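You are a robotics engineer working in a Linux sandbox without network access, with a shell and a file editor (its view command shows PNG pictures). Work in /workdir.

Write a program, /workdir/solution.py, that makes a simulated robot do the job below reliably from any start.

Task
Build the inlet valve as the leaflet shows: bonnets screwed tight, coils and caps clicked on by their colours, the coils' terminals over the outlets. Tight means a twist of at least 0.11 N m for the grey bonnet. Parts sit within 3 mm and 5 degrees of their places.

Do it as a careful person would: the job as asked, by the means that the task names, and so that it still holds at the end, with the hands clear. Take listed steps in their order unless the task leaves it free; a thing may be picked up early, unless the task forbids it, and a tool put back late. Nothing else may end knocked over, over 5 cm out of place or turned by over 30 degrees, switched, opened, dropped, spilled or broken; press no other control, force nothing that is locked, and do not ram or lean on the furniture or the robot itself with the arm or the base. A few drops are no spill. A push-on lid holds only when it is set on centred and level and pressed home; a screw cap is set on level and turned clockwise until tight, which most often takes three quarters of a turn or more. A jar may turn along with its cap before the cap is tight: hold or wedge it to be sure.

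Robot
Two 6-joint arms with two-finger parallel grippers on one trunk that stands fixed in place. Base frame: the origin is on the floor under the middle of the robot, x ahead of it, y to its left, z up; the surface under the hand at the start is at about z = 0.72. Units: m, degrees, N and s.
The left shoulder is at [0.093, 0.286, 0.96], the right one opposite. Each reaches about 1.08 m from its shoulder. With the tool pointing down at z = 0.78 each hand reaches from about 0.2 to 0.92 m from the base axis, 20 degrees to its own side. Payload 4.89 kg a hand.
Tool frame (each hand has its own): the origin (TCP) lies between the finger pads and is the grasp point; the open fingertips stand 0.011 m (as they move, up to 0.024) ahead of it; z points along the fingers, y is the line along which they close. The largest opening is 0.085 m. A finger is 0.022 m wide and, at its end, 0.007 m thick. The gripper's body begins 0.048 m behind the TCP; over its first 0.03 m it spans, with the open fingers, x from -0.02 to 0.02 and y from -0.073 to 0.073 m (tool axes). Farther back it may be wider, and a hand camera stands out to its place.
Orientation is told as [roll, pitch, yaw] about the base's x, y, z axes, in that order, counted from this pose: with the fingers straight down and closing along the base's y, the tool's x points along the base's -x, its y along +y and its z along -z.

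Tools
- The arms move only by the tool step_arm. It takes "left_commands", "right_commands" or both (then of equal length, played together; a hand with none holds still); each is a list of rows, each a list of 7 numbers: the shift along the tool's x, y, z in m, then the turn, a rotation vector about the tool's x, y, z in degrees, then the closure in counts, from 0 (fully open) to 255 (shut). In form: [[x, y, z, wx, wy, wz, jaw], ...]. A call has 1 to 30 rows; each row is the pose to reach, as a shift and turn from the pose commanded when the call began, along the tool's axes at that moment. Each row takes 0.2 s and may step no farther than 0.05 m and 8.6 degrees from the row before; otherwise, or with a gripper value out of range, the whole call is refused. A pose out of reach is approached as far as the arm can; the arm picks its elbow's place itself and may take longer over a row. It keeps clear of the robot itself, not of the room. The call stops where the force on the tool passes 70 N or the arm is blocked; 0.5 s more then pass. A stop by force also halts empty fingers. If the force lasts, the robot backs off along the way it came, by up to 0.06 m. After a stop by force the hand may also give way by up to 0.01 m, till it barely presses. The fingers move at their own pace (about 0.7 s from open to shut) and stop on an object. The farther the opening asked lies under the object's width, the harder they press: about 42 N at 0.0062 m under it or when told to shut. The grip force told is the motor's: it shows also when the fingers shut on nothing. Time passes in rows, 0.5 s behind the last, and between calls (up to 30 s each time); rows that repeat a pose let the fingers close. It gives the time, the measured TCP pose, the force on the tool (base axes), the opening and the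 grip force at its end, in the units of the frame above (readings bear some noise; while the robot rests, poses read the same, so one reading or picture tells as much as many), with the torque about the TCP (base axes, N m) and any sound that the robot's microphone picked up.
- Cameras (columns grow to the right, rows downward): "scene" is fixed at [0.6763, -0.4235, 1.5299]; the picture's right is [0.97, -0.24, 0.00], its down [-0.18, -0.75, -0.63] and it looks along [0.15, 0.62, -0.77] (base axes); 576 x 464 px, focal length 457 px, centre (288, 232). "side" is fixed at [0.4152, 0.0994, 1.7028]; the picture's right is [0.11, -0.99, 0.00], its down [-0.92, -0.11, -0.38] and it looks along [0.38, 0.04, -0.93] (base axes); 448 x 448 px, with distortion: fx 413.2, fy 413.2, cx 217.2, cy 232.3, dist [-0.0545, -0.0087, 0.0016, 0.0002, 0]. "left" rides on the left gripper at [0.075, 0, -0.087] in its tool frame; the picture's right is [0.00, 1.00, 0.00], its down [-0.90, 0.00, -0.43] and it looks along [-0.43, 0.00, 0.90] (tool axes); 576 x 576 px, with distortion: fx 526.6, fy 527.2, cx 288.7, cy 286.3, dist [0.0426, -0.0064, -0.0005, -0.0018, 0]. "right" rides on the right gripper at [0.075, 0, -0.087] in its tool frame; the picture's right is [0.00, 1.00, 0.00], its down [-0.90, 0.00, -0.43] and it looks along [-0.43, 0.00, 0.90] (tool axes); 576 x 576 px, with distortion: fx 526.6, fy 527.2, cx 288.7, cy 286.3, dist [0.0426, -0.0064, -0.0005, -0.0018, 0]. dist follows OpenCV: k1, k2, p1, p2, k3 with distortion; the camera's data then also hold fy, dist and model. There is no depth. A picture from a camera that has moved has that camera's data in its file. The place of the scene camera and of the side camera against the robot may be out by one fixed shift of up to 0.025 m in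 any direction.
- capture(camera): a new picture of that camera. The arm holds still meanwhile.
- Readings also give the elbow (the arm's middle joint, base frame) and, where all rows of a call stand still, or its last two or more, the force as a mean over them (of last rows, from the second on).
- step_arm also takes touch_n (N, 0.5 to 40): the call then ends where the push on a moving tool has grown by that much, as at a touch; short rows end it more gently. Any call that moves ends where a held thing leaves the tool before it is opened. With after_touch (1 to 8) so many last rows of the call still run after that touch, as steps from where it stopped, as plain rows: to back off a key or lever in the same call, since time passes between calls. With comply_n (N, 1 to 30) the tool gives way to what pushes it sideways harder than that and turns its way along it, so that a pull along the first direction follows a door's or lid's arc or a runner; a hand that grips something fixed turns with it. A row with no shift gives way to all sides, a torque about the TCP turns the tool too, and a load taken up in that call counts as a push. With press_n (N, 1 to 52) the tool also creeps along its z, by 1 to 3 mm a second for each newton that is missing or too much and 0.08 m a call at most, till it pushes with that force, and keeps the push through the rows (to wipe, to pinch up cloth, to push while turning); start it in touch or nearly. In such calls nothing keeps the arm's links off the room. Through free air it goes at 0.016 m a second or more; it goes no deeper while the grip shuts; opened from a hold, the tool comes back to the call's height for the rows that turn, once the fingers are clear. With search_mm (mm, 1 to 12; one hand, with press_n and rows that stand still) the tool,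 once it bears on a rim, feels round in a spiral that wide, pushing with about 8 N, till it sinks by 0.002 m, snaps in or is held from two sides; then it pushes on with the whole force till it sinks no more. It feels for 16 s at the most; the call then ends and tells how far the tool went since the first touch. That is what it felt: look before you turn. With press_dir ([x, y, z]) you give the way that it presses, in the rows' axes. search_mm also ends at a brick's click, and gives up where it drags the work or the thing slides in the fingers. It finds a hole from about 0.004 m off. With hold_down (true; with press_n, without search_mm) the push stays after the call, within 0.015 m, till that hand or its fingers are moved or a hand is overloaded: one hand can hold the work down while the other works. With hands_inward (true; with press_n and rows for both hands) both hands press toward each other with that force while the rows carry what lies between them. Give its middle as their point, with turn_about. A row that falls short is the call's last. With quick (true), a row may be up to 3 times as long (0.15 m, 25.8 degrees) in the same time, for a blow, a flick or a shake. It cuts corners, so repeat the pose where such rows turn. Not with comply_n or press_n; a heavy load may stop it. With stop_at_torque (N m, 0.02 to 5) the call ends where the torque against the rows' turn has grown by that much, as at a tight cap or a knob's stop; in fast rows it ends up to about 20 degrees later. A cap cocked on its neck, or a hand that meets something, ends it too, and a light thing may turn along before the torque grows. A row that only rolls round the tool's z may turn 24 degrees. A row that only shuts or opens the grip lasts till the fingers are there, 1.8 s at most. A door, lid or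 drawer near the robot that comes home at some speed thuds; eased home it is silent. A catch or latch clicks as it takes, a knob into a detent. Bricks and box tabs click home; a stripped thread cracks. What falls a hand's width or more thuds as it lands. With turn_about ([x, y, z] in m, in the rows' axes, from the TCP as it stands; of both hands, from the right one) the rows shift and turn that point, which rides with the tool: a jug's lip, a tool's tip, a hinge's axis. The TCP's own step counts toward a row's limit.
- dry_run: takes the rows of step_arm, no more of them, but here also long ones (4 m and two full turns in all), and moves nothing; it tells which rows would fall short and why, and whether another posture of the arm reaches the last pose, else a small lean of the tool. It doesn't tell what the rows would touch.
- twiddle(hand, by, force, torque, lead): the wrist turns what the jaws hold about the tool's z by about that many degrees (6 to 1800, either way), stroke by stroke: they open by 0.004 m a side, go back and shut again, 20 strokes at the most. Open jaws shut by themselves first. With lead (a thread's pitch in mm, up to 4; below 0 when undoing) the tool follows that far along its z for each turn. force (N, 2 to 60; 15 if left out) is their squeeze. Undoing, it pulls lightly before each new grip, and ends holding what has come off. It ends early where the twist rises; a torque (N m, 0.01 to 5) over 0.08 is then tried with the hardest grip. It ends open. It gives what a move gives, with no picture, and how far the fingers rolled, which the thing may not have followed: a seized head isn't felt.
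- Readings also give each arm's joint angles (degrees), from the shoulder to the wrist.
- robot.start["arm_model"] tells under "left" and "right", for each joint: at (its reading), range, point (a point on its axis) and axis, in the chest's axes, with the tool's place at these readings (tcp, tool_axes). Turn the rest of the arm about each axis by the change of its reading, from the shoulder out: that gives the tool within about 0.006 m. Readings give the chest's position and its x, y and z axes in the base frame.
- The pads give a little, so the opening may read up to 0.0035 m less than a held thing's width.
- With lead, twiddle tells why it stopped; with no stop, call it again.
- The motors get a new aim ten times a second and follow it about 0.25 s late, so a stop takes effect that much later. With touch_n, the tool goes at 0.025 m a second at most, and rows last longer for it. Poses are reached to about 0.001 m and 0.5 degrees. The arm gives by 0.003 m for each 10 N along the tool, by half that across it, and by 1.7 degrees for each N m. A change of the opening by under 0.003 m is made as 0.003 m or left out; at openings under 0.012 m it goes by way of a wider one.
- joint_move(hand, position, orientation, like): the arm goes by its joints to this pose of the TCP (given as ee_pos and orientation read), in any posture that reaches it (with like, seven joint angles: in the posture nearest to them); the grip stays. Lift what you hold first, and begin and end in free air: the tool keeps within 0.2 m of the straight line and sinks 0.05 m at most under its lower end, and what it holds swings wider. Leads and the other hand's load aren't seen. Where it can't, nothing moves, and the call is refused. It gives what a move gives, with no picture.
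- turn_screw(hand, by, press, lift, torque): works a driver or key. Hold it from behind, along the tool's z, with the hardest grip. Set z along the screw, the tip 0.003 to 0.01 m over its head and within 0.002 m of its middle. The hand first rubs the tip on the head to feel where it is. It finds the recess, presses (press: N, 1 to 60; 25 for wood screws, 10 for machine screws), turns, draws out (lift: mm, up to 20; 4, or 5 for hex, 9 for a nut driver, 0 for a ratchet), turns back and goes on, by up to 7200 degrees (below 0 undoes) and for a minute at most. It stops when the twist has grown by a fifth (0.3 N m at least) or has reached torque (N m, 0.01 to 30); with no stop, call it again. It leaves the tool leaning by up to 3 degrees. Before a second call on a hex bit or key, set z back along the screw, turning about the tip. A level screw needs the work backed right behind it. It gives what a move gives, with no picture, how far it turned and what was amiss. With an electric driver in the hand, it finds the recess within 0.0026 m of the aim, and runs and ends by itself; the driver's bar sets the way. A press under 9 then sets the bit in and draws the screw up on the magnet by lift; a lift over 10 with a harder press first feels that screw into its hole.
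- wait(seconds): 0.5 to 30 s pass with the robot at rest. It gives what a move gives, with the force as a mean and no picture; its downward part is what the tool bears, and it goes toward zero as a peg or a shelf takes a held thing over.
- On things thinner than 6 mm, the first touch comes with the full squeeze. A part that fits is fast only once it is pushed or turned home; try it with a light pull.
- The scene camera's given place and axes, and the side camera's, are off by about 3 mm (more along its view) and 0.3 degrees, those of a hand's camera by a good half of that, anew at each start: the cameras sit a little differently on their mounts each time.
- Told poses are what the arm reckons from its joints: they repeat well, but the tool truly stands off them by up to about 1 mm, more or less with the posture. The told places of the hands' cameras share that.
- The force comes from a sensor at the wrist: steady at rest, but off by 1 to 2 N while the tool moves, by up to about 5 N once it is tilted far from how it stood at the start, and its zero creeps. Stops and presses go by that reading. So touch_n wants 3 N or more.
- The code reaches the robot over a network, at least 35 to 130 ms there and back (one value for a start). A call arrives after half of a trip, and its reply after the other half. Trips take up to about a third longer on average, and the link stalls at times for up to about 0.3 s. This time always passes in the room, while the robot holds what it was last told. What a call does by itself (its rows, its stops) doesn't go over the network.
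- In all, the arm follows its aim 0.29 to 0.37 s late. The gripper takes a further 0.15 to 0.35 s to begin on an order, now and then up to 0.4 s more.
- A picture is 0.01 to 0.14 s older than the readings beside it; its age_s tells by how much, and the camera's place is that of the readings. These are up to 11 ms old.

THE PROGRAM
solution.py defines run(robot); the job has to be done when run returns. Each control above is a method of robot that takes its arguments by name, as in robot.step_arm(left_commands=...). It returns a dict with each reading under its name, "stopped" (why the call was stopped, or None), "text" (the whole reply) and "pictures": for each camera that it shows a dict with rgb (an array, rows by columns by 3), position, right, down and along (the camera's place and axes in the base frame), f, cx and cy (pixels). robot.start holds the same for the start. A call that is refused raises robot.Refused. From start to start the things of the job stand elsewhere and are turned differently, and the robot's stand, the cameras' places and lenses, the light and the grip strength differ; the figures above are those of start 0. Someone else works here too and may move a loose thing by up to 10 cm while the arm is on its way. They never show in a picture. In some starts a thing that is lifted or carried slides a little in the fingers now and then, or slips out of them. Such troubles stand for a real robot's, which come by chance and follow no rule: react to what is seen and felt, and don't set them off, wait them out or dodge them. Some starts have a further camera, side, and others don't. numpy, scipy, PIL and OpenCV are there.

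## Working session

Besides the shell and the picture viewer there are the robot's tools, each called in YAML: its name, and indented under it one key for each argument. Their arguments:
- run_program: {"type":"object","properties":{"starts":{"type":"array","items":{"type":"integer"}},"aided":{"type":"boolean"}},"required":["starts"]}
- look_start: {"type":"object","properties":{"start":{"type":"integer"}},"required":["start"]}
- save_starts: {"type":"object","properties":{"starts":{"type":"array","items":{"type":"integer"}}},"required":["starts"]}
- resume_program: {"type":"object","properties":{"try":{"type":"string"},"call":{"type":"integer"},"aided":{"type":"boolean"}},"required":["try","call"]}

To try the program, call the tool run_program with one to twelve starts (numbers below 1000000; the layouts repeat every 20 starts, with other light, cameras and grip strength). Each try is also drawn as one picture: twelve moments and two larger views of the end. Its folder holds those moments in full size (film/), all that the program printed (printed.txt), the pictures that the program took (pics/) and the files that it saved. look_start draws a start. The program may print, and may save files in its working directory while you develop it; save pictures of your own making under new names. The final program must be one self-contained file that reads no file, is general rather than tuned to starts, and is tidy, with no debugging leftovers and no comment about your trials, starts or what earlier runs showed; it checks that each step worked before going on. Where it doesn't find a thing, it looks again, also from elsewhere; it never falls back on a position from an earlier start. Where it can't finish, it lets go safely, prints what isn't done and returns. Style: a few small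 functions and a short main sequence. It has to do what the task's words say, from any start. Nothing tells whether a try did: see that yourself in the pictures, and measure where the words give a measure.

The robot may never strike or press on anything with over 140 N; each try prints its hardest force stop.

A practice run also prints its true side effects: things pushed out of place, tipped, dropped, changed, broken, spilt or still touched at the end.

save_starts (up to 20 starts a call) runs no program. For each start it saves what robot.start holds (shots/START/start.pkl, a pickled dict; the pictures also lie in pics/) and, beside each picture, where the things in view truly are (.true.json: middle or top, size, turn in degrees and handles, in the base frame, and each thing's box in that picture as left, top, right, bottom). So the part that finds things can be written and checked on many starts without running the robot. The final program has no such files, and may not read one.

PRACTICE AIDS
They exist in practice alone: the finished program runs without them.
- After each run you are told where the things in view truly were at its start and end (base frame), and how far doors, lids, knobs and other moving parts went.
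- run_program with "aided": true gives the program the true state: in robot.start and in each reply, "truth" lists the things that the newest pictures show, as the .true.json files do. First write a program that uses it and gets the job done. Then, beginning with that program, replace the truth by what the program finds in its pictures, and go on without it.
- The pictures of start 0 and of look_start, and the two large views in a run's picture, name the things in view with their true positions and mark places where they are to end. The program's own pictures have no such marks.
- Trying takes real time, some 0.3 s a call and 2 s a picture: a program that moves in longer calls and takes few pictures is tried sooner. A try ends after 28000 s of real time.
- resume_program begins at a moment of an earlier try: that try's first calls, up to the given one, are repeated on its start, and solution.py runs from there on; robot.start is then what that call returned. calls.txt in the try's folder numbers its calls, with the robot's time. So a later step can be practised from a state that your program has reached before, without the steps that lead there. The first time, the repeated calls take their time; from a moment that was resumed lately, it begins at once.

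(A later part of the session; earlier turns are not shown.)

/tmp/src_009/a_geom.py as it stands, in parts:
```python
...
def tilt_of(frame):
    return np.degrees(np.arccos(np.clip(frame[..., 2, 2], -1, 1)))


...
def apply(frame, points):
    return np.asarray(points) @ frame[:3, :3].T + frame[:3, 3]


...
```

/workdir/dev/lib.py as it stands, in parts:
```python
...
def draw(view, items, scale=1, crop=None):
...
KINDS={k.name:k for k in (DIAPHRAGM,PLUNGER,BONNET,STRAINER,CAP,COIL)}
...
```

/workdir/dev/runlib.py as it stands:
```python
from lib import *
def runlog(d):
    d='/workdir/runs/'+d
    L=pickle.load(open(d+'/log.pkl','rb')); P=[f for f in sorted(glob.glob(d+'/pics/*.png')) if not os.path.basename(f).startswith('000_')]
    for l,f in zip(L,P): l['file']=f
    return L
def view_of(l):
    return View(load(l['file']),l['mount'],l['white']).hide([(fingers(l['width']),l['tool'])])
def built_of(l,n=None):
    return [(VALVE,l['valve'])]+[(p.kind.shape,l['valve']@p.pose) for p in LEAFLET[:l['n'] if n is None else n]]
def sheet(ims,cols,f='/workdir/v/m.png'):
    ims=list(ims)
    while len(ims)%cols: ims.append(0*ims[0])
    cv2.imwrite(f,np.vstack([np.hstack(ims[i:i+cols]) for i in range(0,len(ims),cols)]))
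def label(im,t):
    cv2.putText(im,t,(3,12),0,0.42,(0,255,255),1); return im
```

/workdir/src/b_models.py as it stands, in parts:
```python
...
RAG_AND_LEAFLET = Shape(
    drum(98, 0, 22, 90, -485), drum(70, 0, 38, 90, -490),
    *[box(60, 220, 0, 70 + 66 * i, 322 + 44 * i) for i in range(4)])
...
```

run_program:
  starts: [40,43,47,48,49,51,54,56]
  aided: true

```text
start 40: the program ran to its end; ended at 2812 s after 938 calls; force stops 0; side effects: none; picture: runs/011_start40/film.png
truly, at the start (base frame, m): black diaphragm middle [0.687, 0.236, 0.729], turned -155.0 degrees; steel plunger middle [0.554, 0.187, 0.735], turned 11.0 degrees; black diaphragm middle [0.69, 0.328, 0.729], turned 68.0 degrees; steel plunger middle [0.766, 0.419, 0.743], turned 2.0 degrees; black diaphragm middle [0.591, 0.361, 0.729], turned 114.0 degrees; steel plunger middle [0.746, 0.322, 0.743], turned 75.0 degrees; orange inlet strainer middle [0.739, -0.192, 0.741], turned 63.0 degrees; orange inlet strainer middle [0.669, -0.01, 0.733], turned 146.0 degrees; grey bonnet middle [0.925, 0.225, 0.742], turned -40.0 degrees; red coil middle [0.891, -0.182, 0.741], turned -90.0 degrees; grey bonnet middle [0.888, 0.312, 0.754], turned -90.0 degrees; yellow coil middle [0.946, -0.046, 0.741], turned -166.0 degrees; grey bonnet middle [0.838, 0.515, 0.734], turned -140.0 degrees; blue coil middle [0.891, -0.112, 0.741], turned -90.0 degrees; red inlet cap middle [0.735, -0.144, 0.742], turned 70.0 degrees; blue inlet cap middle [0.781, -0.037, 0.742], turned -80.0 degrees
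truly, at the end (base frame, m): black diaphragm middle [0.791, 0.035, 0.765], turned 44.0 degrees; black diaphragm middle [0.791, 0.099, 0.765], turned -82.0 degrees; black diaphragm middle [0.791, 0.163, 0.765], turned -142.0 degrees; orange inlet strainer middle [0.842, 0.068, 0.767], turned 107.0 degrees; orange inlet strainer middle [0.842, 0.131, 0.767], turned 90.0 degrees; grey bonnet middle [0.79, 0.163, 0.782], turned 122.0 degrees; red coil middle [0.891, -0.182, 0.741], turned -90.0 degrees; grey bonnet middle [0.791, 0.099, 0.782], turned -48.0 degrees; yellow coil middle [0.947, -0.046, 0.741], turned -166.0 degrees; grey bonnet middle [0.791, 0.035, 0.782], turned -157.0 degrees; blue coil middle [0.891, -0.112, 0.741], turned -90.0 degrees; red inlet cap middle [0.842, 0.132, 0.772], turned 130.0 degrees; blue inlet cap middle [0.581, -0.021, 0.734], turned 128.0 degrees
black diaphragm: it slipped out
grey bonnet: it slipped out
orange strainer: it slipped out
orange strainer: it slipped out
blue cap: it slipped out
blue cap: it does not go in
blue cap: none is at hand
blue cap: it does not go in
blue cap: it does not go in
blue cap: none is at hand
blue cap: it does not go in
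blue cap: it does not go in
Stopped: could not fit the blue cap. Not fitted: blue cap, red coil, yellow coil, blue coil

start 43: the program ran to its end; ended at 2572 s after 888 calls; force stops 0; side effects: none; picture: runs/011_start43/film.png
truly, at the start (base frame, m): black diaphragm middle [0.767, 0.182, 0.737], turned -100.0 degrees; steel plunger middle [0.658, 0.171, 0.735], turned 23.0 degrees; black diaphragm middle [0.735, 0.242, 0.737], turned -99.0 degrees; steel plunger middle [0.838, 0.357, 0.743], turned -120.0 degrees; black diaphragm middle [0.612, 0.32, 0.729], turned -173.0 degrees; steel plunger middle [0.778, 0.469, 0.735], turned 35.0 degrees; orange inlet strainer middle [0.842, -0.23, 0.741], turned -97.0 degrees; orange inlet strainer middle [0.77, -0.177, 0.741], turned -35.0 degrees; grey bonnet middle [0.956, 0.19, 0.742], turned 154.0 degrees; red coil middle [0.891, -0.232, 0.741], turned -90.0 degrees; grey bonnet middle [0.888, 0.262, 0.754], turned -90.0 degrees; yellow coil middle [0.933, -0.059, 0.741], turned 28.0 degrees; grey bonnet middle [0.871, 0.435, 0.734], turned 7.0 degrees; blue coil middle [0.891, -0.162, 0.741], turned -90.0 degrees; red inlet cap middle [0.67, -0.135, 0.734], turned -102.0 degrees; blue inlet cap middle [0.668, -0.075, 0.734], turned 68.0 degrees
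truly, at the end (base frame, m): black diaphragm middle [0.791, 0.113, 0.765], turned 135.0 degrees; steel plunger middle [0.791, 0.114, 0.78], turned -98.0 degrees; black diaphragm middle [0.791, 0.05, 0.765], turned 22.0 degrees; steel plunger middle [0.791, 0.05, 0.78], turned 107.0 degrees; black diaphragm middle [0.791, -0.014, 0.765], turned 132.0 degrees; steel plunger middle [0.791, -0.014, 0.78], turned -51.0 degrees; orange inlet strainer middle [0.843, 0.082, 0.767], turned 90.0 degrees; orange inlet strainer middle [0.843, 0.018, 0.767], turned -90.0 degrees; grey bonnet middle [0.791, 0.05, 0.782], turned -83.0 degrees; red coil middle [0.784, 0.114, 0.793], turned -91.0 degrees; grey bonnet middle [0.791, 0.114, 0.782], turned 23.0 degrees; yellow coil middle [0.784, 0.05, 0.793], turned -90.0 degrees; grey bonnet middle [0.791, -0.014, 0.782], turned 52.0 degrees; blue coil middle [0.784, -0.014, 0.793], turned -90.0 degrees; red inlet cap middle [0.843, 0.082, 0.772], turned -45.0 degrees; blue inlet cap middle [0.843, 0.018, 0.772], turned -52.0 degrees
black diaphragm: it slipped out
black diaphragm: it slipped out
steel plunger: it slipped out
steel plunger: it slipped out
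grey bonnet: it slipped out
grey bonnet: it slipped out
grey bonnet: it slipped out
orange strainer: it slipped out
yellow coil: it slipped out

start 47: the program ran to its end; ended at 2803 s after 955 calls; force stops 0; side effects: none; picture: runs/011_start47/film.png
truly, at the start (base frame, m): black diaphragm middle [0.664, 0.04, 0.729], turned -65.0 degrees; steel plunger middle [0.766, 0.12, 0.743], turned 55.0 degrees; black diaphragm middle [0.569, 0.216, 0.729], turned 16.0 degrees; steel plunger middle [0.712, 0.261, 0.735], turned 130.0 degrees; black diaphragm middle [0.745, 0.202, 0.737], turned -48.0 degrees; steel plunger middle [0.815, 0.388, 0.735], turned 88.0 degrees; orange inlet strainer middle [0.762, -0.323, 0.741], turned 90.0 degrees; orange inlet strainer middle [0.679, -0.006, 0.733], turned -144.0 degrees; grey bonnet middle [0.882, 0.14, 0.754], turned -90.0 degrees; red coil middle [0.88, -0.343, 0.738], turned 72.0 degrees; grey bonnet middle [0.888, 0.212, 0.754], turned -90.0 degrees; yellow coil middle [0.937, -0.1, 0.741], turned 167.0 degrees; grey bonnet middle [0.851, 0.317, 0.742], turned 89.0 degrees; blue coil middle [0.891, -0.212, 0.741], turned -90.0 degrees; red inlet cap middle [0.808, -0.321, 0.742], turned -142.0 degrees; blue inlet cap middle [0.741, -0.164, 0.742], turned -5.0 degrees
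truly, at the end (base frame, m): black diaphragm middle [0.791, 0.064, 0.765], turned 44.0 degrees; black diaphragm middle [0.791, -0.064, 0.765], turned -18.0 degrees; steel plunger middle [0.792, -0.064, 0.78], turned 122.0 degrees; black diaphragm middle [0.791, 0.0, 0.765], turned -168.0 degrees; steel plunger middle [0.791, 0.063, 0.78], turned 164.0 degrees; orange inlet strainer middle [0.843, -0.032, 0.767], turned 91.0 degrees; orange inlet strainer middle [0.843, 0.032, 0.767], turned 90.0 degrees; grey bonnet middle [0.791, 0.0, 0.782], turned 159.0 degrees; red coil middle [0.867, -0.369, 0.733], turned 69.0 degrees; grey bonnet middle [0.79, 0.064, 0.782], turned 26.0 degrees; yellow coil middle [0.937, -0.1, 0.741], turned 167.0 degrees; grey bonnet middle [0.791, -0.064, 0.782], turned -176.0 degrees; blue coil middle [0.891, -0.212, 0.741], turned -90.0 degrees; red inlet cap middle [0.842, 0.032, 0.772], turned 127.0 degrees; blue inlet cap middle [0.843, -0.032, 0.772], turned -98.0 degrees
black diaphragm: it slipped out
black diaphragm: it slipped out
black diaphragm: it slipped out
steel plunger: it slipped out
steel plunger: it slipped out
grey bonnet: it slipped out
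red cap: it slipped out
blue cap: it slipped out
red coil: it slipped out
red coil: no way to take the red coil
red coil: no way to take the red coil
red coil: no way to take the red coil
red coil: no way to take the red coil
red coil: no way to take the red coil
red coil: no way to take the red coil
red coil: no way to take the red coil
Stopped: could not fit the red coil. Not fitted: red coil, yellow coil, blue coil

start 48: the program ran to its end; ended at 1901 s after 648 calls; force stops 0; side effects: none; picture: runs/011_start48/film.png
truly, at the start (base frame, m): black diaphragm middle [0.69, 0.045, 0.729], turned -68.0 degrees; steel plunger middle [0.787, 0.021, 0.743], turned 5.0 degrees; black diaphragm middle [0.796, 0.248, 0.73], turned 8.0 degrees; steel plunger middle [0.669, 0.114, 0.735], turned 140.0 degrees; black diaphragm middle [0.783, 0.306, 0.729], turned -19.0 degrees; steel plunger middle [0.609, 0.218, 0.735], turned 11.0 degrees; orange inlet strainer middle [0.748, -0.393, 0.741], turned -60.0 degrees; orange inlet strainer middle [0.668, -0.097, 0.733], turned 27.0 degrees; grey bonnet middle [0.947, -0.017, 0.742], turned 177.0 degrees; red coil middle [0.891, -0.382, 0.741], turned -90.0 degrees; grey bonnet middle [0.888, 0.112, 0.754], turned -90.0 degrees; yellow coil middle [0.929, -0.188, 0.741], turned 78.0 degrees; grey bonnet middle [0.854, 0.23, 0.738], turned -177.0 degrees; blue coil middle [0.958, -0.319, 0.741], turned 68.0 degrees; red inlet cap middle [0.709, -0.341, 0.738], turned -95.0 degrees; blue inlet cap middle [0.771, -0.237, 0.742], turned 26.0 degrees
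truly, at the end (base frame, m): black diaphragm middle [0.79, -0.037, 0.765], turned 52.0 degrees; steel plunger middle [0.82, 0.025, 0.733], turned 92.0 degrees; black diaphragm middle [0.791, -0.164, 0.765], turned -103.0 degrees; steel plunger middle [0.79, -0.1, 0.78], turned -115.0 degrees; black diaphragm middle [0.791, -0.1, 0.765], turned -171.0 degrees; steel plunger middle [0.79, -0.037, 0.78], turned 100.0 degrees; orange inlet strainer middle [0.748, -0.393, 0.741], turned -60.0 degrees; orange inlet strainer middle [0.668, -0.097, 0.733], turned 27.0 degrees; grey bonnet middle [0.947, -0.017, 0.742], turned 177.0 degrees; red coil middle [0.891, -0.382, 0.741], turned -90.0 degrees; grey bonnet middle [0.888, 0.112, 0.754], turned -90.0 degrees; yellow coil middle [0.929, -0.188, 0.741], turned 78.0 degrees; grey bonnet middle [0.854, 0.23, 0.738], turned -177.0 degrees; blue coil middle [0.958, -0.319, 0.741], turned 68.0 degrees; red inlet cap middle [0.709, -0.341, 0.738], turned -95.0 degrees; blue inlet cap middle [0.771, -0.237, 0.742], turned 26.0 degrees
black diaphragm: it slipped out
black diaphragm: it has moved
black diaphragm: none is at hand
steel plunger: it slipped out
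steel plunger: no way to take the steel plunger
steel plunger: no way to take the steel plunger
steel plunger: it slipped out
steel plunger: no way to take the steel plunger
steel plunger: no way to take the steel plunger
steel plunger: no way to take the steel plunger
steel plunger: no way to take the steel plunger
steel plunger: no way to take the steel plunger
Stopped: could not fit the steel plunger. Not fitted: steel plunger, grey bonnet, grey bonnet, grey bonnet, orange strainer, orange strainer, red cap, blue cap, red coil, yellow coil, blue coil

start 49: the program ran to its end; ended at 2599 s after 882 calls; force stops 0; side effects: none; picture: runs/011_start49/film.png
truly, at the start (base frame, m): black diaphragm middle [0.662, 0.08, 0.737], turned 37.0 degrees; steel plunger middle [0.714, 0.108, 0.743], turned -90.0 degrees; black diaphragm middle [0.746, 0.249, 0.737], turned 70.0 degrees; steel plunger middle [0.626, 0.286, 0.735], turned -159.0 degrees; black diaphragm middle [0.803, 0.211, 0.737], turned 73.0 degrees; steel plunger middle [0.669, 0.255, 0.743], turned -153.0 degrees; orange inlet strainer middle [0.557, -0.243, 0.733], turned -69.0 degrees; orange inlet strainer middle [0.572, -0.178, 0.733], turned 171.0 degrees; grey bonnet middle [0.871, 0.135, 0.742], turned 110.0 degrees; red coil middle [0.791, -0.332, 0.741], turned -90.0 degrees; grey bonnet middle [0.788, 0.162, 0.754], turned -90.0 degrees; yellow coil middle [0.857, -0.111, 0.741], turned 57.0 degrees; grey bonnet middle [0.728, 0.351, 0.734], turned -170.0 degrees; blue coil middle [0.823, -0.269, 0.741], turned 103.0 degrees; red inlet cap middle [0.695, -0.316, 0.742], turned 116.0 degrees; blue inlet cap middle [0.678, -0.199, 0.742], turned -124.0 degrees
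truly, at the end (base frame, m): black diaphragm middle [0.69, -0.115, 0.765], turned 76.0 degrees; black diaphragm middle [0.691, 0.013, 0.765], turned -175.0 degrees; black diaphragm middle [0.691, -0.051, 0.765], turned 162.0 degrees; orange inlet strainer middle [0.743, -0.019, 0.767], turned -90.0 degrees; orange inlet strainer middle [0.193, 0.038, 0.055], turned 51.0 degrees; grey bonnet middle [0.691, -0.05, 0.782], turned 81.0 degrees; red coil middle [0.791, -0.332, 0.741], turned -90.0 degrees; grey bonnet middle [0.691, 0.014, 0.782], turned 158.0 degrees; yellow coil middle [0.857, -0.111, 0.741], turned 57.0 degrees; grey bonnet middle [0.69, -0.114, 0.782], turned -55.0 degrees; blue coil middle [0.823, -0.269, 0.741], turned 103.0 degrees; red inlet cap middle [0.695, -0.316, 0.742], turned 116.0 degrees; blue inlet cap middle [0.678, -0.199, 0.742], turned -124.0 degrees; yellow t-shirt middle [0.766, -0.532, 0.752], its own corners (two of the hem, then the upper outer ends) [[0.77, -0.611, 0.721], [0.762, -0.539, 0.721], [0.864, -0.483, 0.721], [0.689, -0.587, 0.721]], the middle of its top edge [0.788, -0.448, 0.725], 20% lying open
black diaphragm: it slipped out
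grey bonnet: it slipped out
orange strainer: it slipped out
orange strainer: none is at hand
orange strainer: none is at hand
orange strainer: none is at hand
orange strainer: none is at hand
orange strainer: none is at hand
orange strainer: none is at hand
orange strainer: none is at hand
orange strainer: none is at hand
Stopped: could not fit the orange strainer. Not fitted: orange strainer, red cap, blue cap, red coil, yellow coil, blue coil

start 51: the program ran to its end; ended at 4076 s after 1293 calls; force stops 0; side effects: none; picture: runs/011_start51/film.png
truly, at the start (base frame, m): black diaphragm middle [0.714, 0.107, 0.734], turned -104.0 degrees; steel plunger middle [0.664, 0.095, 0.735], turned -64.0 degrees; black diaphragm middle [0.773, 0.258, 0.737], turned 91.0 degrees; steel plunger middle [0.663, 0.142, 0.735], turned -173.0 degrees; black diaphragm middle [0.846, 0.342, 0.729], turned 29.0 degrees; steel plunger middle [0.74, 0.159, 0.743], turned -132.0 degrees; orange inlet strainer middle [0.82, -0.376, 0.741], turned -128.0 degrees; orange inlet strainer middle [0.904, -0.408, 0.733], turned -57.0 degrees; grey bonnet middle [0.945, 0.088, 0.742], turned -118.0 degrees; red coil middle [0.891, -0.332, 0.741], turned -90.0 degrees; grey bonnet middle [0.888, 0.162, 0.754], turned -90.0 degrees; yellow coil middle [0.924, -0.075, 0.741], turned -97.0 degrees; grey bonnet middle [0.781, 0.327, 0.734], turned 29.0 degrees; blue coil middle [0.891, -0.262, 0.741], turned -90.0 degrees; red inlet cap middle [0.794, -0.302, 0.742], turned 58.0 degrees; blue inlet cap middle [0.706, -0.209, 0.738], turned 29.0 degrees
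truly, at the end (base frame, m): black diaphragm middle [0.794, 0.013, 0.765], turned -109.0 degrees; black diaphragm middle [0.793, -0.051, 0.765], turned -176.0 degrees; steel plunger middle [0.793, -0.05, 0.78], turned 52.0 degrees; black diaphragm middle [0.791, -0.114, 0.765], turned -157.0 degrees; steel plunger middle [0.791, -0.114, 0.78], turned 148.0 degrees; orange inlet strainer middle [0.846, -0.02, 0.767], turned 89.0 degrees; orange inlet strainer middle [0.844, -0.084, 0.767], turned 88.0 degrees; grey bonnet middle [0.791, -0.114, 0.782], turned 63.0 degrees; red coil middle [0.788, 0.013, 0.793], turned 89.0 degrees; grey bonnet middle [0.794, 0.013, 0.782], turned 158.0 degrees; yellow coil middle [0.926, -0.076, 0.741], turned -97.0 degrees; grey bonnet middle [0.792, -0.05, 0.782], turned -180.0 degrees; blue coil middle [0.894, -0.263, 0.741], turned -95.0 degrees; red inlet cap middle [0.845, -0.02, 0.772], turned -169.0 degrees; blue inlet cap middle [0.843, -0.084, 0.772], turned -124.0 degrees
black diaphragm: it slipped out
black diaphragm: it slipped out
steel plunger: it slipped out
orange strainer: it slipped out
orange strainer: none is at hand
orange strainer: it has moved
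orange strainer: none is at hand
orange strainer: none is at hand
orange strainer: none is at hand
orange strainer: none is at hand
red coil: it slipped out
red coil: it does not click
red coil: it does not click
red coil: it slipped out
red coil: it does not click
red coil: it does not click
red coil: it does not click
red coil: it does not click
Stopped: could not fit the red coil. Not fitted: red coil, yellow coil, blue coil

start 54: the program ran to its end; ended at 1261 s after 434 calls; force stops 0; side effects: none; picture: runs/011_start54/film.png
truly, at the start (base frame, m): black diaphragm middle [0.69, 0.183, 0.729], turned -32.0 degrees; steel plunger middle [0.764, 0.241, 0.743], turned -134.0 degrees; black diaphragm middle [0.848, 0.369, 0.737], turned 142.0 degrees; steel plunger middle [0.612, 0.302, 0.735], turned 2.0 degrees; black diaphragm middle [0.687, 0.449, 0.729], turned 68.0 degrees; steel plunger middle [0.744, 0.347, 0.743], turned -70.0 degrees; orange inlet strainer middle [0.674, 0.037, 0.733], turned 76.0 degrees; orange inlet strainer middle [0.567, -0.083, 0.733], turned -52.0 degrees; grey bonnet middle [0.939, 0.236, 0.742], turned -3.0 degrees; red coil middle [0.891, -0.182, 0.741], turned -90.0 degrees; grey bonnet middle [0.888, 0.312, 0.754], turned -90.0 degrees; yellow coil middle [0.941, 0.057, 0.741], turned 155.0 degrees; grey bonnet middle [0.853, 0.444, 0.738], turned -144.0 degrees; blue coil middle [0.935, -0.115, 0.741], turned -161.0 degrees; red inlet cap middle [0.767, -0.159, 0.742], turned -171.0 degrees; blue inlet cap middle [0.706, -0.055, 0.738], turned 133.0 degrees
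truly, at the end (base frame, m): black diaphragm middle [0.79, 0.1, 0.765], turned 72.0 degrees; steel plunger middle [0.764, 0.241, 0.743], turned -134.0 degrees; black diaphragm middle [0.837, 0.31, 0.738], turned 174.0 degrees; steel plunger middle [0.612, 0.302, 0.735], turned 2.0 degrees; black diaphragm middle [0.79, 0.164, 0.765], turned -131.0 degrees; steel plunger middle [0.744, 0.347, 0.743], turned -70.0 degrees; orange inlet strainer middle [0.674, 0.037, 0.733], turned 76.0 degrees; orange inlet strainer middle [0.567, -0.083, 0.733], turned -52.0 degrees; grey bonnet middle [0.939, 0.236, 0.742], turned -3.0 degrees; red coil middle [0.891, -0.182, 0.741], turned -90.0 degrees; grey bonnet middle [0.888, 0.312, 0.754], turned -90.0 degrees; yellow coil middle [0.941, 0.057, 0.741], turned 155.0 degrees; grey bonnet middle [0.853, 0.444, 0.738], turned -144.0 degrees; blue coil middle [0.935, -0.115, 0.741], turned -161.0 degrees; red inlet cap middle [0.767, -0.159, 0.742], turned -171.0 degrees; blue inlet cap middle [0.706, -0.055, 0.738], turned 133.0 degrees
black diaphragm: it slipped out
black diaphragm: it slipped out
black diaphragm: it slipped out
black diaphragm: no way to take the black diaphragm
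black diaphragm: no way to take the black diaphragm
black diaphragm: no way to take the black diaphragm
black diaphragm: no way to take the black diaphragm
black diaphragm: no way to take the black diaphragm
black diaphragm: no way to take the black diaphragm
black diaphragm: no way to take the black diaphragm
Stopped: could not fit the black diaphragm. Not fitted: black diaphragm, steel plunger, steel plunger, steel plunger, grey bonnet, grey bonnet, grey bonnet, orange strainer, orange strainer, red cap, blue cap, red coil, yellow coil, blue coil

start 56: the program ran to its end; ended at 2481 s after 832 calls; force stops 0; side effects: none; picture: runs/011_start56/film.png
truly, at the start (base frame, m): black diaphragm middle [0.664, 0.086, 0.737], turned 28.0 degrees; steel plunger middle [0.613, 0.108, 0.735], turned -152.0 degrees; black diaphragm middle [0.672, 0.182, 0.737], turned -135.0 degrees; steel plunger middle [0.604, 0.224, 0.725], turned -80.0 degrees; black diaphragm middle [0.569, 0.247, 0.729], turned -132.0 degrees; steel plunger middle [0.79, 0.215, 0.743], turned -54.0 degrees; orange inlet strainer middle [0.646, -0.34, 0.741], turned 56.0 degrees; orange inlet strainer middle [0.653, -0.407, 0.733], turned 58.0 degrees; grey bonnet middle [0.854, 0.065, 0.742], turned -81.0 degrees; red coil middle [0.794, -0.389, 0.739], turned -124.0 degrees; grey bonnet middle [0.788, 0.162, 0.754], turned -90.0 degrees; yellow coil middle [0.791, -0.192, 0.741], turned -90.0 degrees; grey bonnet middle [0.737, 0.279, 0.738], turned 27.0 degrees; blue coil middle [0.791, -0.262, 0.741], turned -90.0 degrees; red inlet cap middle [0.646, -0.292, 0.742], turned -96.0 degrees; blue inlet cap middle [0.567, -0.277, 0.734], turned 15.0 degrees
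truly, at the end (base frame, m): black diaphragm middle [0.691, -0.113, 0.765], turned 89.0 degrees; steel plunger middle [0.691, 0.014, 0.78], turned 92.0 degrees; black diaphragm middle [0.691, 0.014, 0.765], turned 88.0 degrees; steel plunger middle [0.691, -0.113, 0.78], turned -116.0 degrees; black diaphragm middle [0.691, -0.05, 0.765], turned -66.0 degrees; steel plunger middle [0.691, -0.05, 0.78], turned 35.0 degrees; orange inlet strainer middle [0.743, -0.018, 0.767], turned -90.0 degrees; orange inlet strainer middle [0.743, -0.082, 0.767], turned -90.0 degrees; grey bonnet middle [0.691, -0.114, 0.782], turned 78.0 degrees; red coil middle [0.763, -0.291, 0.741], turned -116.0 degrees; grey bonnet middle [0.691, 0.014, 0.782], turned 125.0 degrees; yellow coil middle [0.791, -0.192, 0.741], turned -90.0 degrees; grey bonnet middle [0.691, -0.05, 0.782], turned -54.0 degrees; blue coil middle [0.789, -0.251, 0.741], turned -110.0 degrees; red inlet cap middle [0.743, -0.018, 0.772], turned 39.0 degrees; blue inlet cap middle [0.743, -0.082, 0.772], turned -105.0 degrees
steel plunger: it slipped out
grey bonnet: it slipped out
grey bonnet: it has moved
grey bonnet: it slipped out
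orange strainer: it slipped out
red coil: it slipped out
red coil: no way to take the red coil
red coil: no way to take the red coil
red coil: no way to take the red coil
red coil: no way to take the red coil
red coil: no way to take the red coil
red coil: no way to take the red coil
red coil: no way to take the red coil
Stopped: could not fit the red coil. Not fitted: red coil, yellow coil, blue coil
```

```bash
cd /workdir; grep -h -E "probe" runs/011_*/notes.txt | cut -c1-300; grep -h "  twiddle" runs/011_*/notes.txt | cut -c1-200 | head -8;  grep -h "  twiddle" runs/011_*/notes.txt | awk '{print $2,$3,$4}' | sort | uniq -c; grep -h "sits" runs/011_*/notes.txt | awk '{print $2}' | sort | tr '\n' ' '; echo; grep -h '!' runs/011_*/notes.txt | sed 's/[0-9.]\+//g; s/left\|right//' | cut -c1-170| sort | uniq -c; grep -c DROP runs/011_*/notes.txt
```

```text
  probe [[-2.5, 122.0, -0.01], [-2.7, 121.0, 0.17]]
  probe [[-10.5, 23.0, 0.0], [-10.8, 23.0, 0.13]]
  probe [[-7.6, 26.0, 0.02], [-7.9, 26.0, 0.15]]
  probe [[-17.7, 159.0, -0.01], [-17.9, 158.0, 0.15]]
  probe [[-17.3, 159.0, -0.03], [-17.7, 159.0, 0.12]]
  probe [[-16.4, 125.0, 0.0], [-16.6, 125.0, 0.16]]
  twiddle 1050.00 None 809.10 ['left_mean force', 'right_mean force', 'fingers rolled', 'strokes']
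  twiddle 1069.00 the twist at the wrist rose to the torque asked for 809.10 ['left_mean force', 'right_mean force', 'fingers rolled', 'strokes']
  twiddle 1050.00 None 809.20 ['left_mean force', 'right_mean force', 'fingers rolled', 'strokes']
  twiddle 1069.00 the twist at the wrist rose to the torque asked for 809.30 ['left_mean force', 'right_mean force', 'fingers rolled', 'strokes']
  twiddle 1050.00 None 808.20 ['left_mean force', 'right_mean force', 'fingers rolled', 'strokes']
  twiddle 1069.00 the twist at the wrist rose to the torque asked for 808.10 ['left_mean force', 'right_mean force', 'fingers rolled', 'strokes']
  twiddle 1050.00 None 808.20 ['left_mean force', 'right_mean force', 'fingers rolled', 'strokes']
  twiddle 1070.00 the twist at the wrist rose to the torque asked for 807.70 ['left_mean force', 'right_mean force', 'fingers rolled', 'strokes']
      1 1040.00 None 809.80
      1 1040.00 None 810.20
      1 1044.00 the twist
      1 1050.00 None 807.80
      3 1050.00 None 808.20
      1 1050.00 None 808.40
      1 1050.00 None 808.70
      1 1050.00 None 809.00
      1 1050.00 None 809.10
      1 1050.00 None 809.20
      1 1050.00 None 809.40
      1 1050.00 None 809.50
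      1 1050.00 None 809.60
      1 1050.00 None 810.10
      1 1050.00 None 810.20
      1 1050.00 None 810.60
      1 1058.00 the twist
      4 1059.00 the twist
      4 1068.00 the twist
      6 1069.00 the twist
      2 1070.00 the twist
[0.41] [0.44] [0.45] [0.45] [0.46] [0.48] [0.48] [0.48] [0.48] [0.49] [0.51] [0.51] [0.54] [0.57] [0.58] [0.58] [0.58] [0.59] [0.61] [0.61] [0.62] [0.62] [0.62] [0.62] [0.62] [0.62] [0.63] [0.63] [0.63] [0.64] [0.64] [0.65] [0.65] [0.66] [0.66] [0.66] [0.66] [0.67] [0.67] [0.68] [0.68] [0.69] [0.69] [0.69] [0.69] [0.69] [0.6] [0.72] [0.72] [0.73] [0.74] [0.7] [0.7] [0.7] 
      1    !  step_arm {' hand out of reach, approached as far as the arm can': 'row  (row : joint  at its end ( is at the shoulder); short by  m and  degrees)'}
     12    !  step_arm {'heard': 'snap'}
     32    !  step_arm {'heard': 'thud'}
      2    !  step_arm {'heard': 'thud, thud'}
      1    !  step_arm {'stopped': 'stopped in row  ( hand): it sank and bears again, or is held from two sides; the commanded pose is now the measured one'}
      3    !  step_arm {'stopped': 'stopped in row  ( hand): the held thing left the tool; the commanded pose is now the measured one', 'heard': 'thud'}
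     10    !  step_arm {'stopped': 'stopped in row  ( hand): the held thing left the tool; the commanded pose is now the measured one'}
     18    !  twiddle {'stopped': 'the twist at the wrist rose to the torque asked for'}
runs/011_start40/notes.txt:5
runs/011_start43/notes.txt:7
runs/011_start47/notes.txt:7
runs/011_start48/notes.txt:3
runs/011_start49/notes.txt:3
runs/011_start51/notes.txt:5
runs/011_start54/notes.txt:3
runs/011_start56/notes.txt:5
```

```bash
cd /workdir && cat > dev/t8.py <<'E'
from runlib import *
ims=[]
def last_close(d,name,k=1):
    L=runlog(d); o=[]
    for a,b in zip(L,L[1:]):
        if a['tag']==b['tag']=='stock' and a['tool'][2,3]<880 and b['tool'][2,3]<880 and str(a['loose'])==str(b['loose']):
            P=[p for p in a['loose'] if p[0]==name and norm(p[1][:3,3]-apply(a['tool'],(0,0,75)))<45]
            if P: o.append((a,b,P[0]))
    return o[-k]
for d,name in (('011_start40','blue cap'),('011_start47','red coil'),('011_start48','steel plunger'),('011_start51','red coil'),('011_start54','black diaphragm'),('011_start56','red coil')):
    a,b,p=last_close(d,name); k=KINDS[name.split()[-1]]
    t=min([t for t in a['truth'] if t['name'].endswith(k.name)],key=lambda t:norm(1000*np.array(t['centre'])-p[1][:3,3]))
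    for l in (a,b):
        ims.append(label(draw(view_of(l),[(k.shape,p[1])],1.3,(apply(p[1],k.shape.centre),160)),f"{d[4:]} {l['t']:.0f} s{p[2]:.2f} t{tilt_of(p[1]):.0f}/{t['tilt']}"))
sheet(ims,6)
E
OMP_NUM_THREADS=1 python3 dev/t8.py
```

```text
(no output)
```

View /workdir/v/m.png

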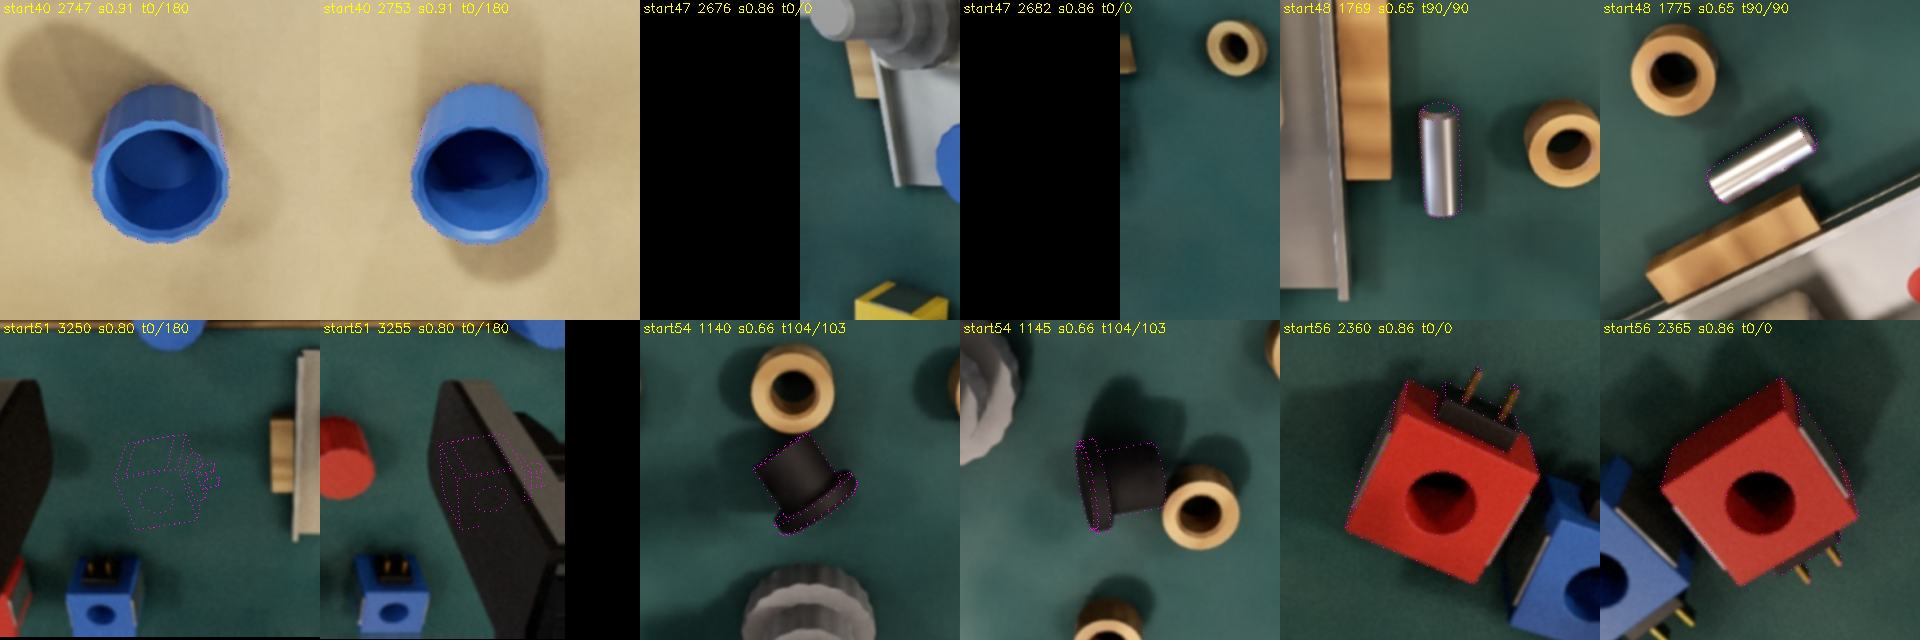

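```bash
cd /workdir && grep -A14 "DROP red coil" runs/011_start51/notes.txt | cut -c1-170; grep -A40 "DROP orange" runs/011_start51/notes.txt | cut -c1-170 | head -34; grep -h -B3 "joint" runs/011_*/notes.txt | cut -c1-250; cat > dev/t8.py <<'E'
from runlib import *
ims=[]
def aimed(d,name,t0,n):
    o=[]
    for l in runlog(d):
        if l['tag']=='stock' and l['t']>t0:
            for t in l['truth']:
                c=1000*np.array(t['centre'])
                if t['name']==name and norm(c-apply(l['tool'],(0,0,75)))<20: o.append((l,t,c))
    return o[:n]
if __name__=='__main__':
  for d,name,t0,n,sc in (('011_start47','red coil',2300,2,.7),('011_start51','red coil',2750,4,1.7),('011_start43','red coil',0,4,1.7),('011_start51','orange inlet strainer',1500,2,1.5)):
    for l,t,c in aimed(d,name,t0,n):
        ims.append(label(draw(view_of(l),[(RAG_AND_LEAFLET,l['valve'])] if sc<1 else [],sc,(c,160)),f"{d[4:]} {l['t']:.0f} t{t['tilt']}"))
  sheet(ims,6)
E
OMP_NUM_THREADS=1 python3 dev/t8.py
```

```text
DROP red coil [ 874.6 -255.4  879.3]
MISHAP red coil it slipped out
survey [] 3
  close ['0.14 t26 OFF [-157.7  -54.9   44.9] tilt 0/26']
  close ['0.80 t0 OFF [ -3.2 -14.    0.2] tilt 180/0']
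red coil 0.80 [ 810.22 -221.85  741.2 ] tilt 0.00 right w 37.60 lean 0.00 0.00 to [791.76  13.9  778.5 ] 0.00 True t 3254.90
  pregrasp [-0.06 -0.52 -0.11] [0.75] 1.00 OFF [13.9 -0.3  0.1] tilt 180/0
  grip 37.70 37.60 41.2 [-0.3  0.   1. ] [ 0.28 -0.18  0.26]
  valve [0.55 0.26] 0.11 [0.39] in hand OFF [14.  -0.1 -0.9] tilt 180/0
  down [0.33 0.44 0.39] [0. 0. 3.]
  press {} [0.43 0.54 0.29] [-2.3 -1.1 12.3]
  press 20 807.10 [-3.8 -1.8 19.7]
  press 28 807.00 [-6.1 -3.2 28.4]
  press 36 826.80 [-7.6 -3.7 34.6]
  press 44 826.70 [-9.6 -5.  43.7]
DROP orange strainer [ 821.3 -351.   879.5]
MISHAP orange strainer it slipped out
survey ['stra 0.63 t93 '] 6
  close ['0.17 t23 OFF [  45.6 -405.3   28.3] tilt 89/23']
  close ['0.68 t92 true [ 0.6 -0.5  0.5] tilt 89/92']
orange strainer 0.68 [ 909.69 -418.72  729.46] tilt 91.53 right w 19 lean 10.51 0.00 to [619.79  22.83 729.47] 90.00 False t 1430.30
  pregrasp [ 0.26  0.11 -0.59] [0.69] 1.00 true [-0.4  1.   0.1] tilt 89/92
  grip 19.20 19 37.2 [-0.3 -0.2  1.6] [ 0.42 -0.78 -0.13]
  down [-0.39 -0.02 -0.44] [ 0.4 -0.5  1.5]
  close ['0.75 t93 OFF [-0.2 -0.4  0.4] tilt 89/93']
orange strainer 0.75 [621.05  10.45 729.45] tilt 92.90 left w 13.50 lean 47.92 45.00 to [580.7    9.97 719.5 ] 0.00 False t 1475.90
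  pregrasp [ 0.08  0.01 -0.31] [0.75] 1.00 OFF [ 0.4  0.1 -0.2] tilt 89/93
  grip 13.30 13.50 36.2 [ 1.8 -1.  -0.2] [ 0.28  0.13 -0.75]
  down [ 0.37 -0.27  1.1 ] [ 0.9 -0.1  2.4]
  close ['0.85 t0 true [-0.  -1.  -0.5] tilt 0/0']
orange strainer 0.85 [580.47   9.9  733.49] tilt 0.00 left w 4 lean 0.00 0.00 to [842.68 -18.2  754.  ] 0.00 True t 1509.20
  pregrasp [-0.04  0.08  0.01] [0.83] 1.00 true [ 0.6  0.9 -0.5] tilt 0/0
  grip 3.90 4 40.1 [-0.2 -0.2  0.7] [-0.28  0.21  0.  ]
  valve [0.1  0.29] -1.10 [0.62] in hand true [ 0.2  0.1 -0.3] tilt 1/1
  down [0.01 0.13 0.3 ] [ 0.  -0.5  3.5]
  press {} [0.11 0.03 0.2 ] [-4.5  1.2 18.5]
  sits [0.48] true [ 1.1 -0.6  0.5] tilt 0/0
MISHAP orange strainer none is at hand
survey ['stra 0.64 t0 '] 6
  close ['0.21 t21 OFF [-17.2  64.4  -4.9] tilt 0/21']
  close ['0.49 t0 true [-0.  -0.5 -0.5] tilt 0/0']
  close ['0.49 t0 true [-0.2 -0.6 -0.6] tilt 0/0']
  close ['0.51 t0 true [-0.1 -0.5 -0.5] tilt 0/0']
orange strainer 0.51 [ 929.06 -435.49  733.45] tilt 0.00 right w 13.50 lean 0.00 0.00 to [619.79   9.33 719.5 ] 0.00 False t 1689.20
  pregrasp [-0.26 -0.24 -0.01] [0.11] 1.00 true [ 0.2 -0.3 -0.6] tilt 0/0
MISHAP orange strainer it has moved
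survey ['stra 0.50 t0 '] 6
  close ['0.21 t21 OFF [-17.4  64.7  -5.8] tilt 0/21']
  close ['0.48 t0 true [ 0.  -0.2 -0.5] tilt 0/0']
steel plunger 0.76 [740.05 159.37 742.7 ] tilt 0.00 right w 10 lean 0.00 0.00 to [ 789.94 -114.05  765.  ] 0.00 True t 654.20
  pregrasp [-0.14 -0.68 -0.03] [0.66] 1.00 true [-0.3  0.  -0.3] tilt 0/0
  grip 9.90 10 45.1 [-0.3  0.2  0.6] [ 0.3  -0.31 -0.23]
   ! 675.10 step_arm {'right hand out of reach, approached as far as the arm can': 'row 2 (row 2: joint 3 at its end (1 is at the shoulder); short by 0.006 m and 3.0 degrees)'}
```

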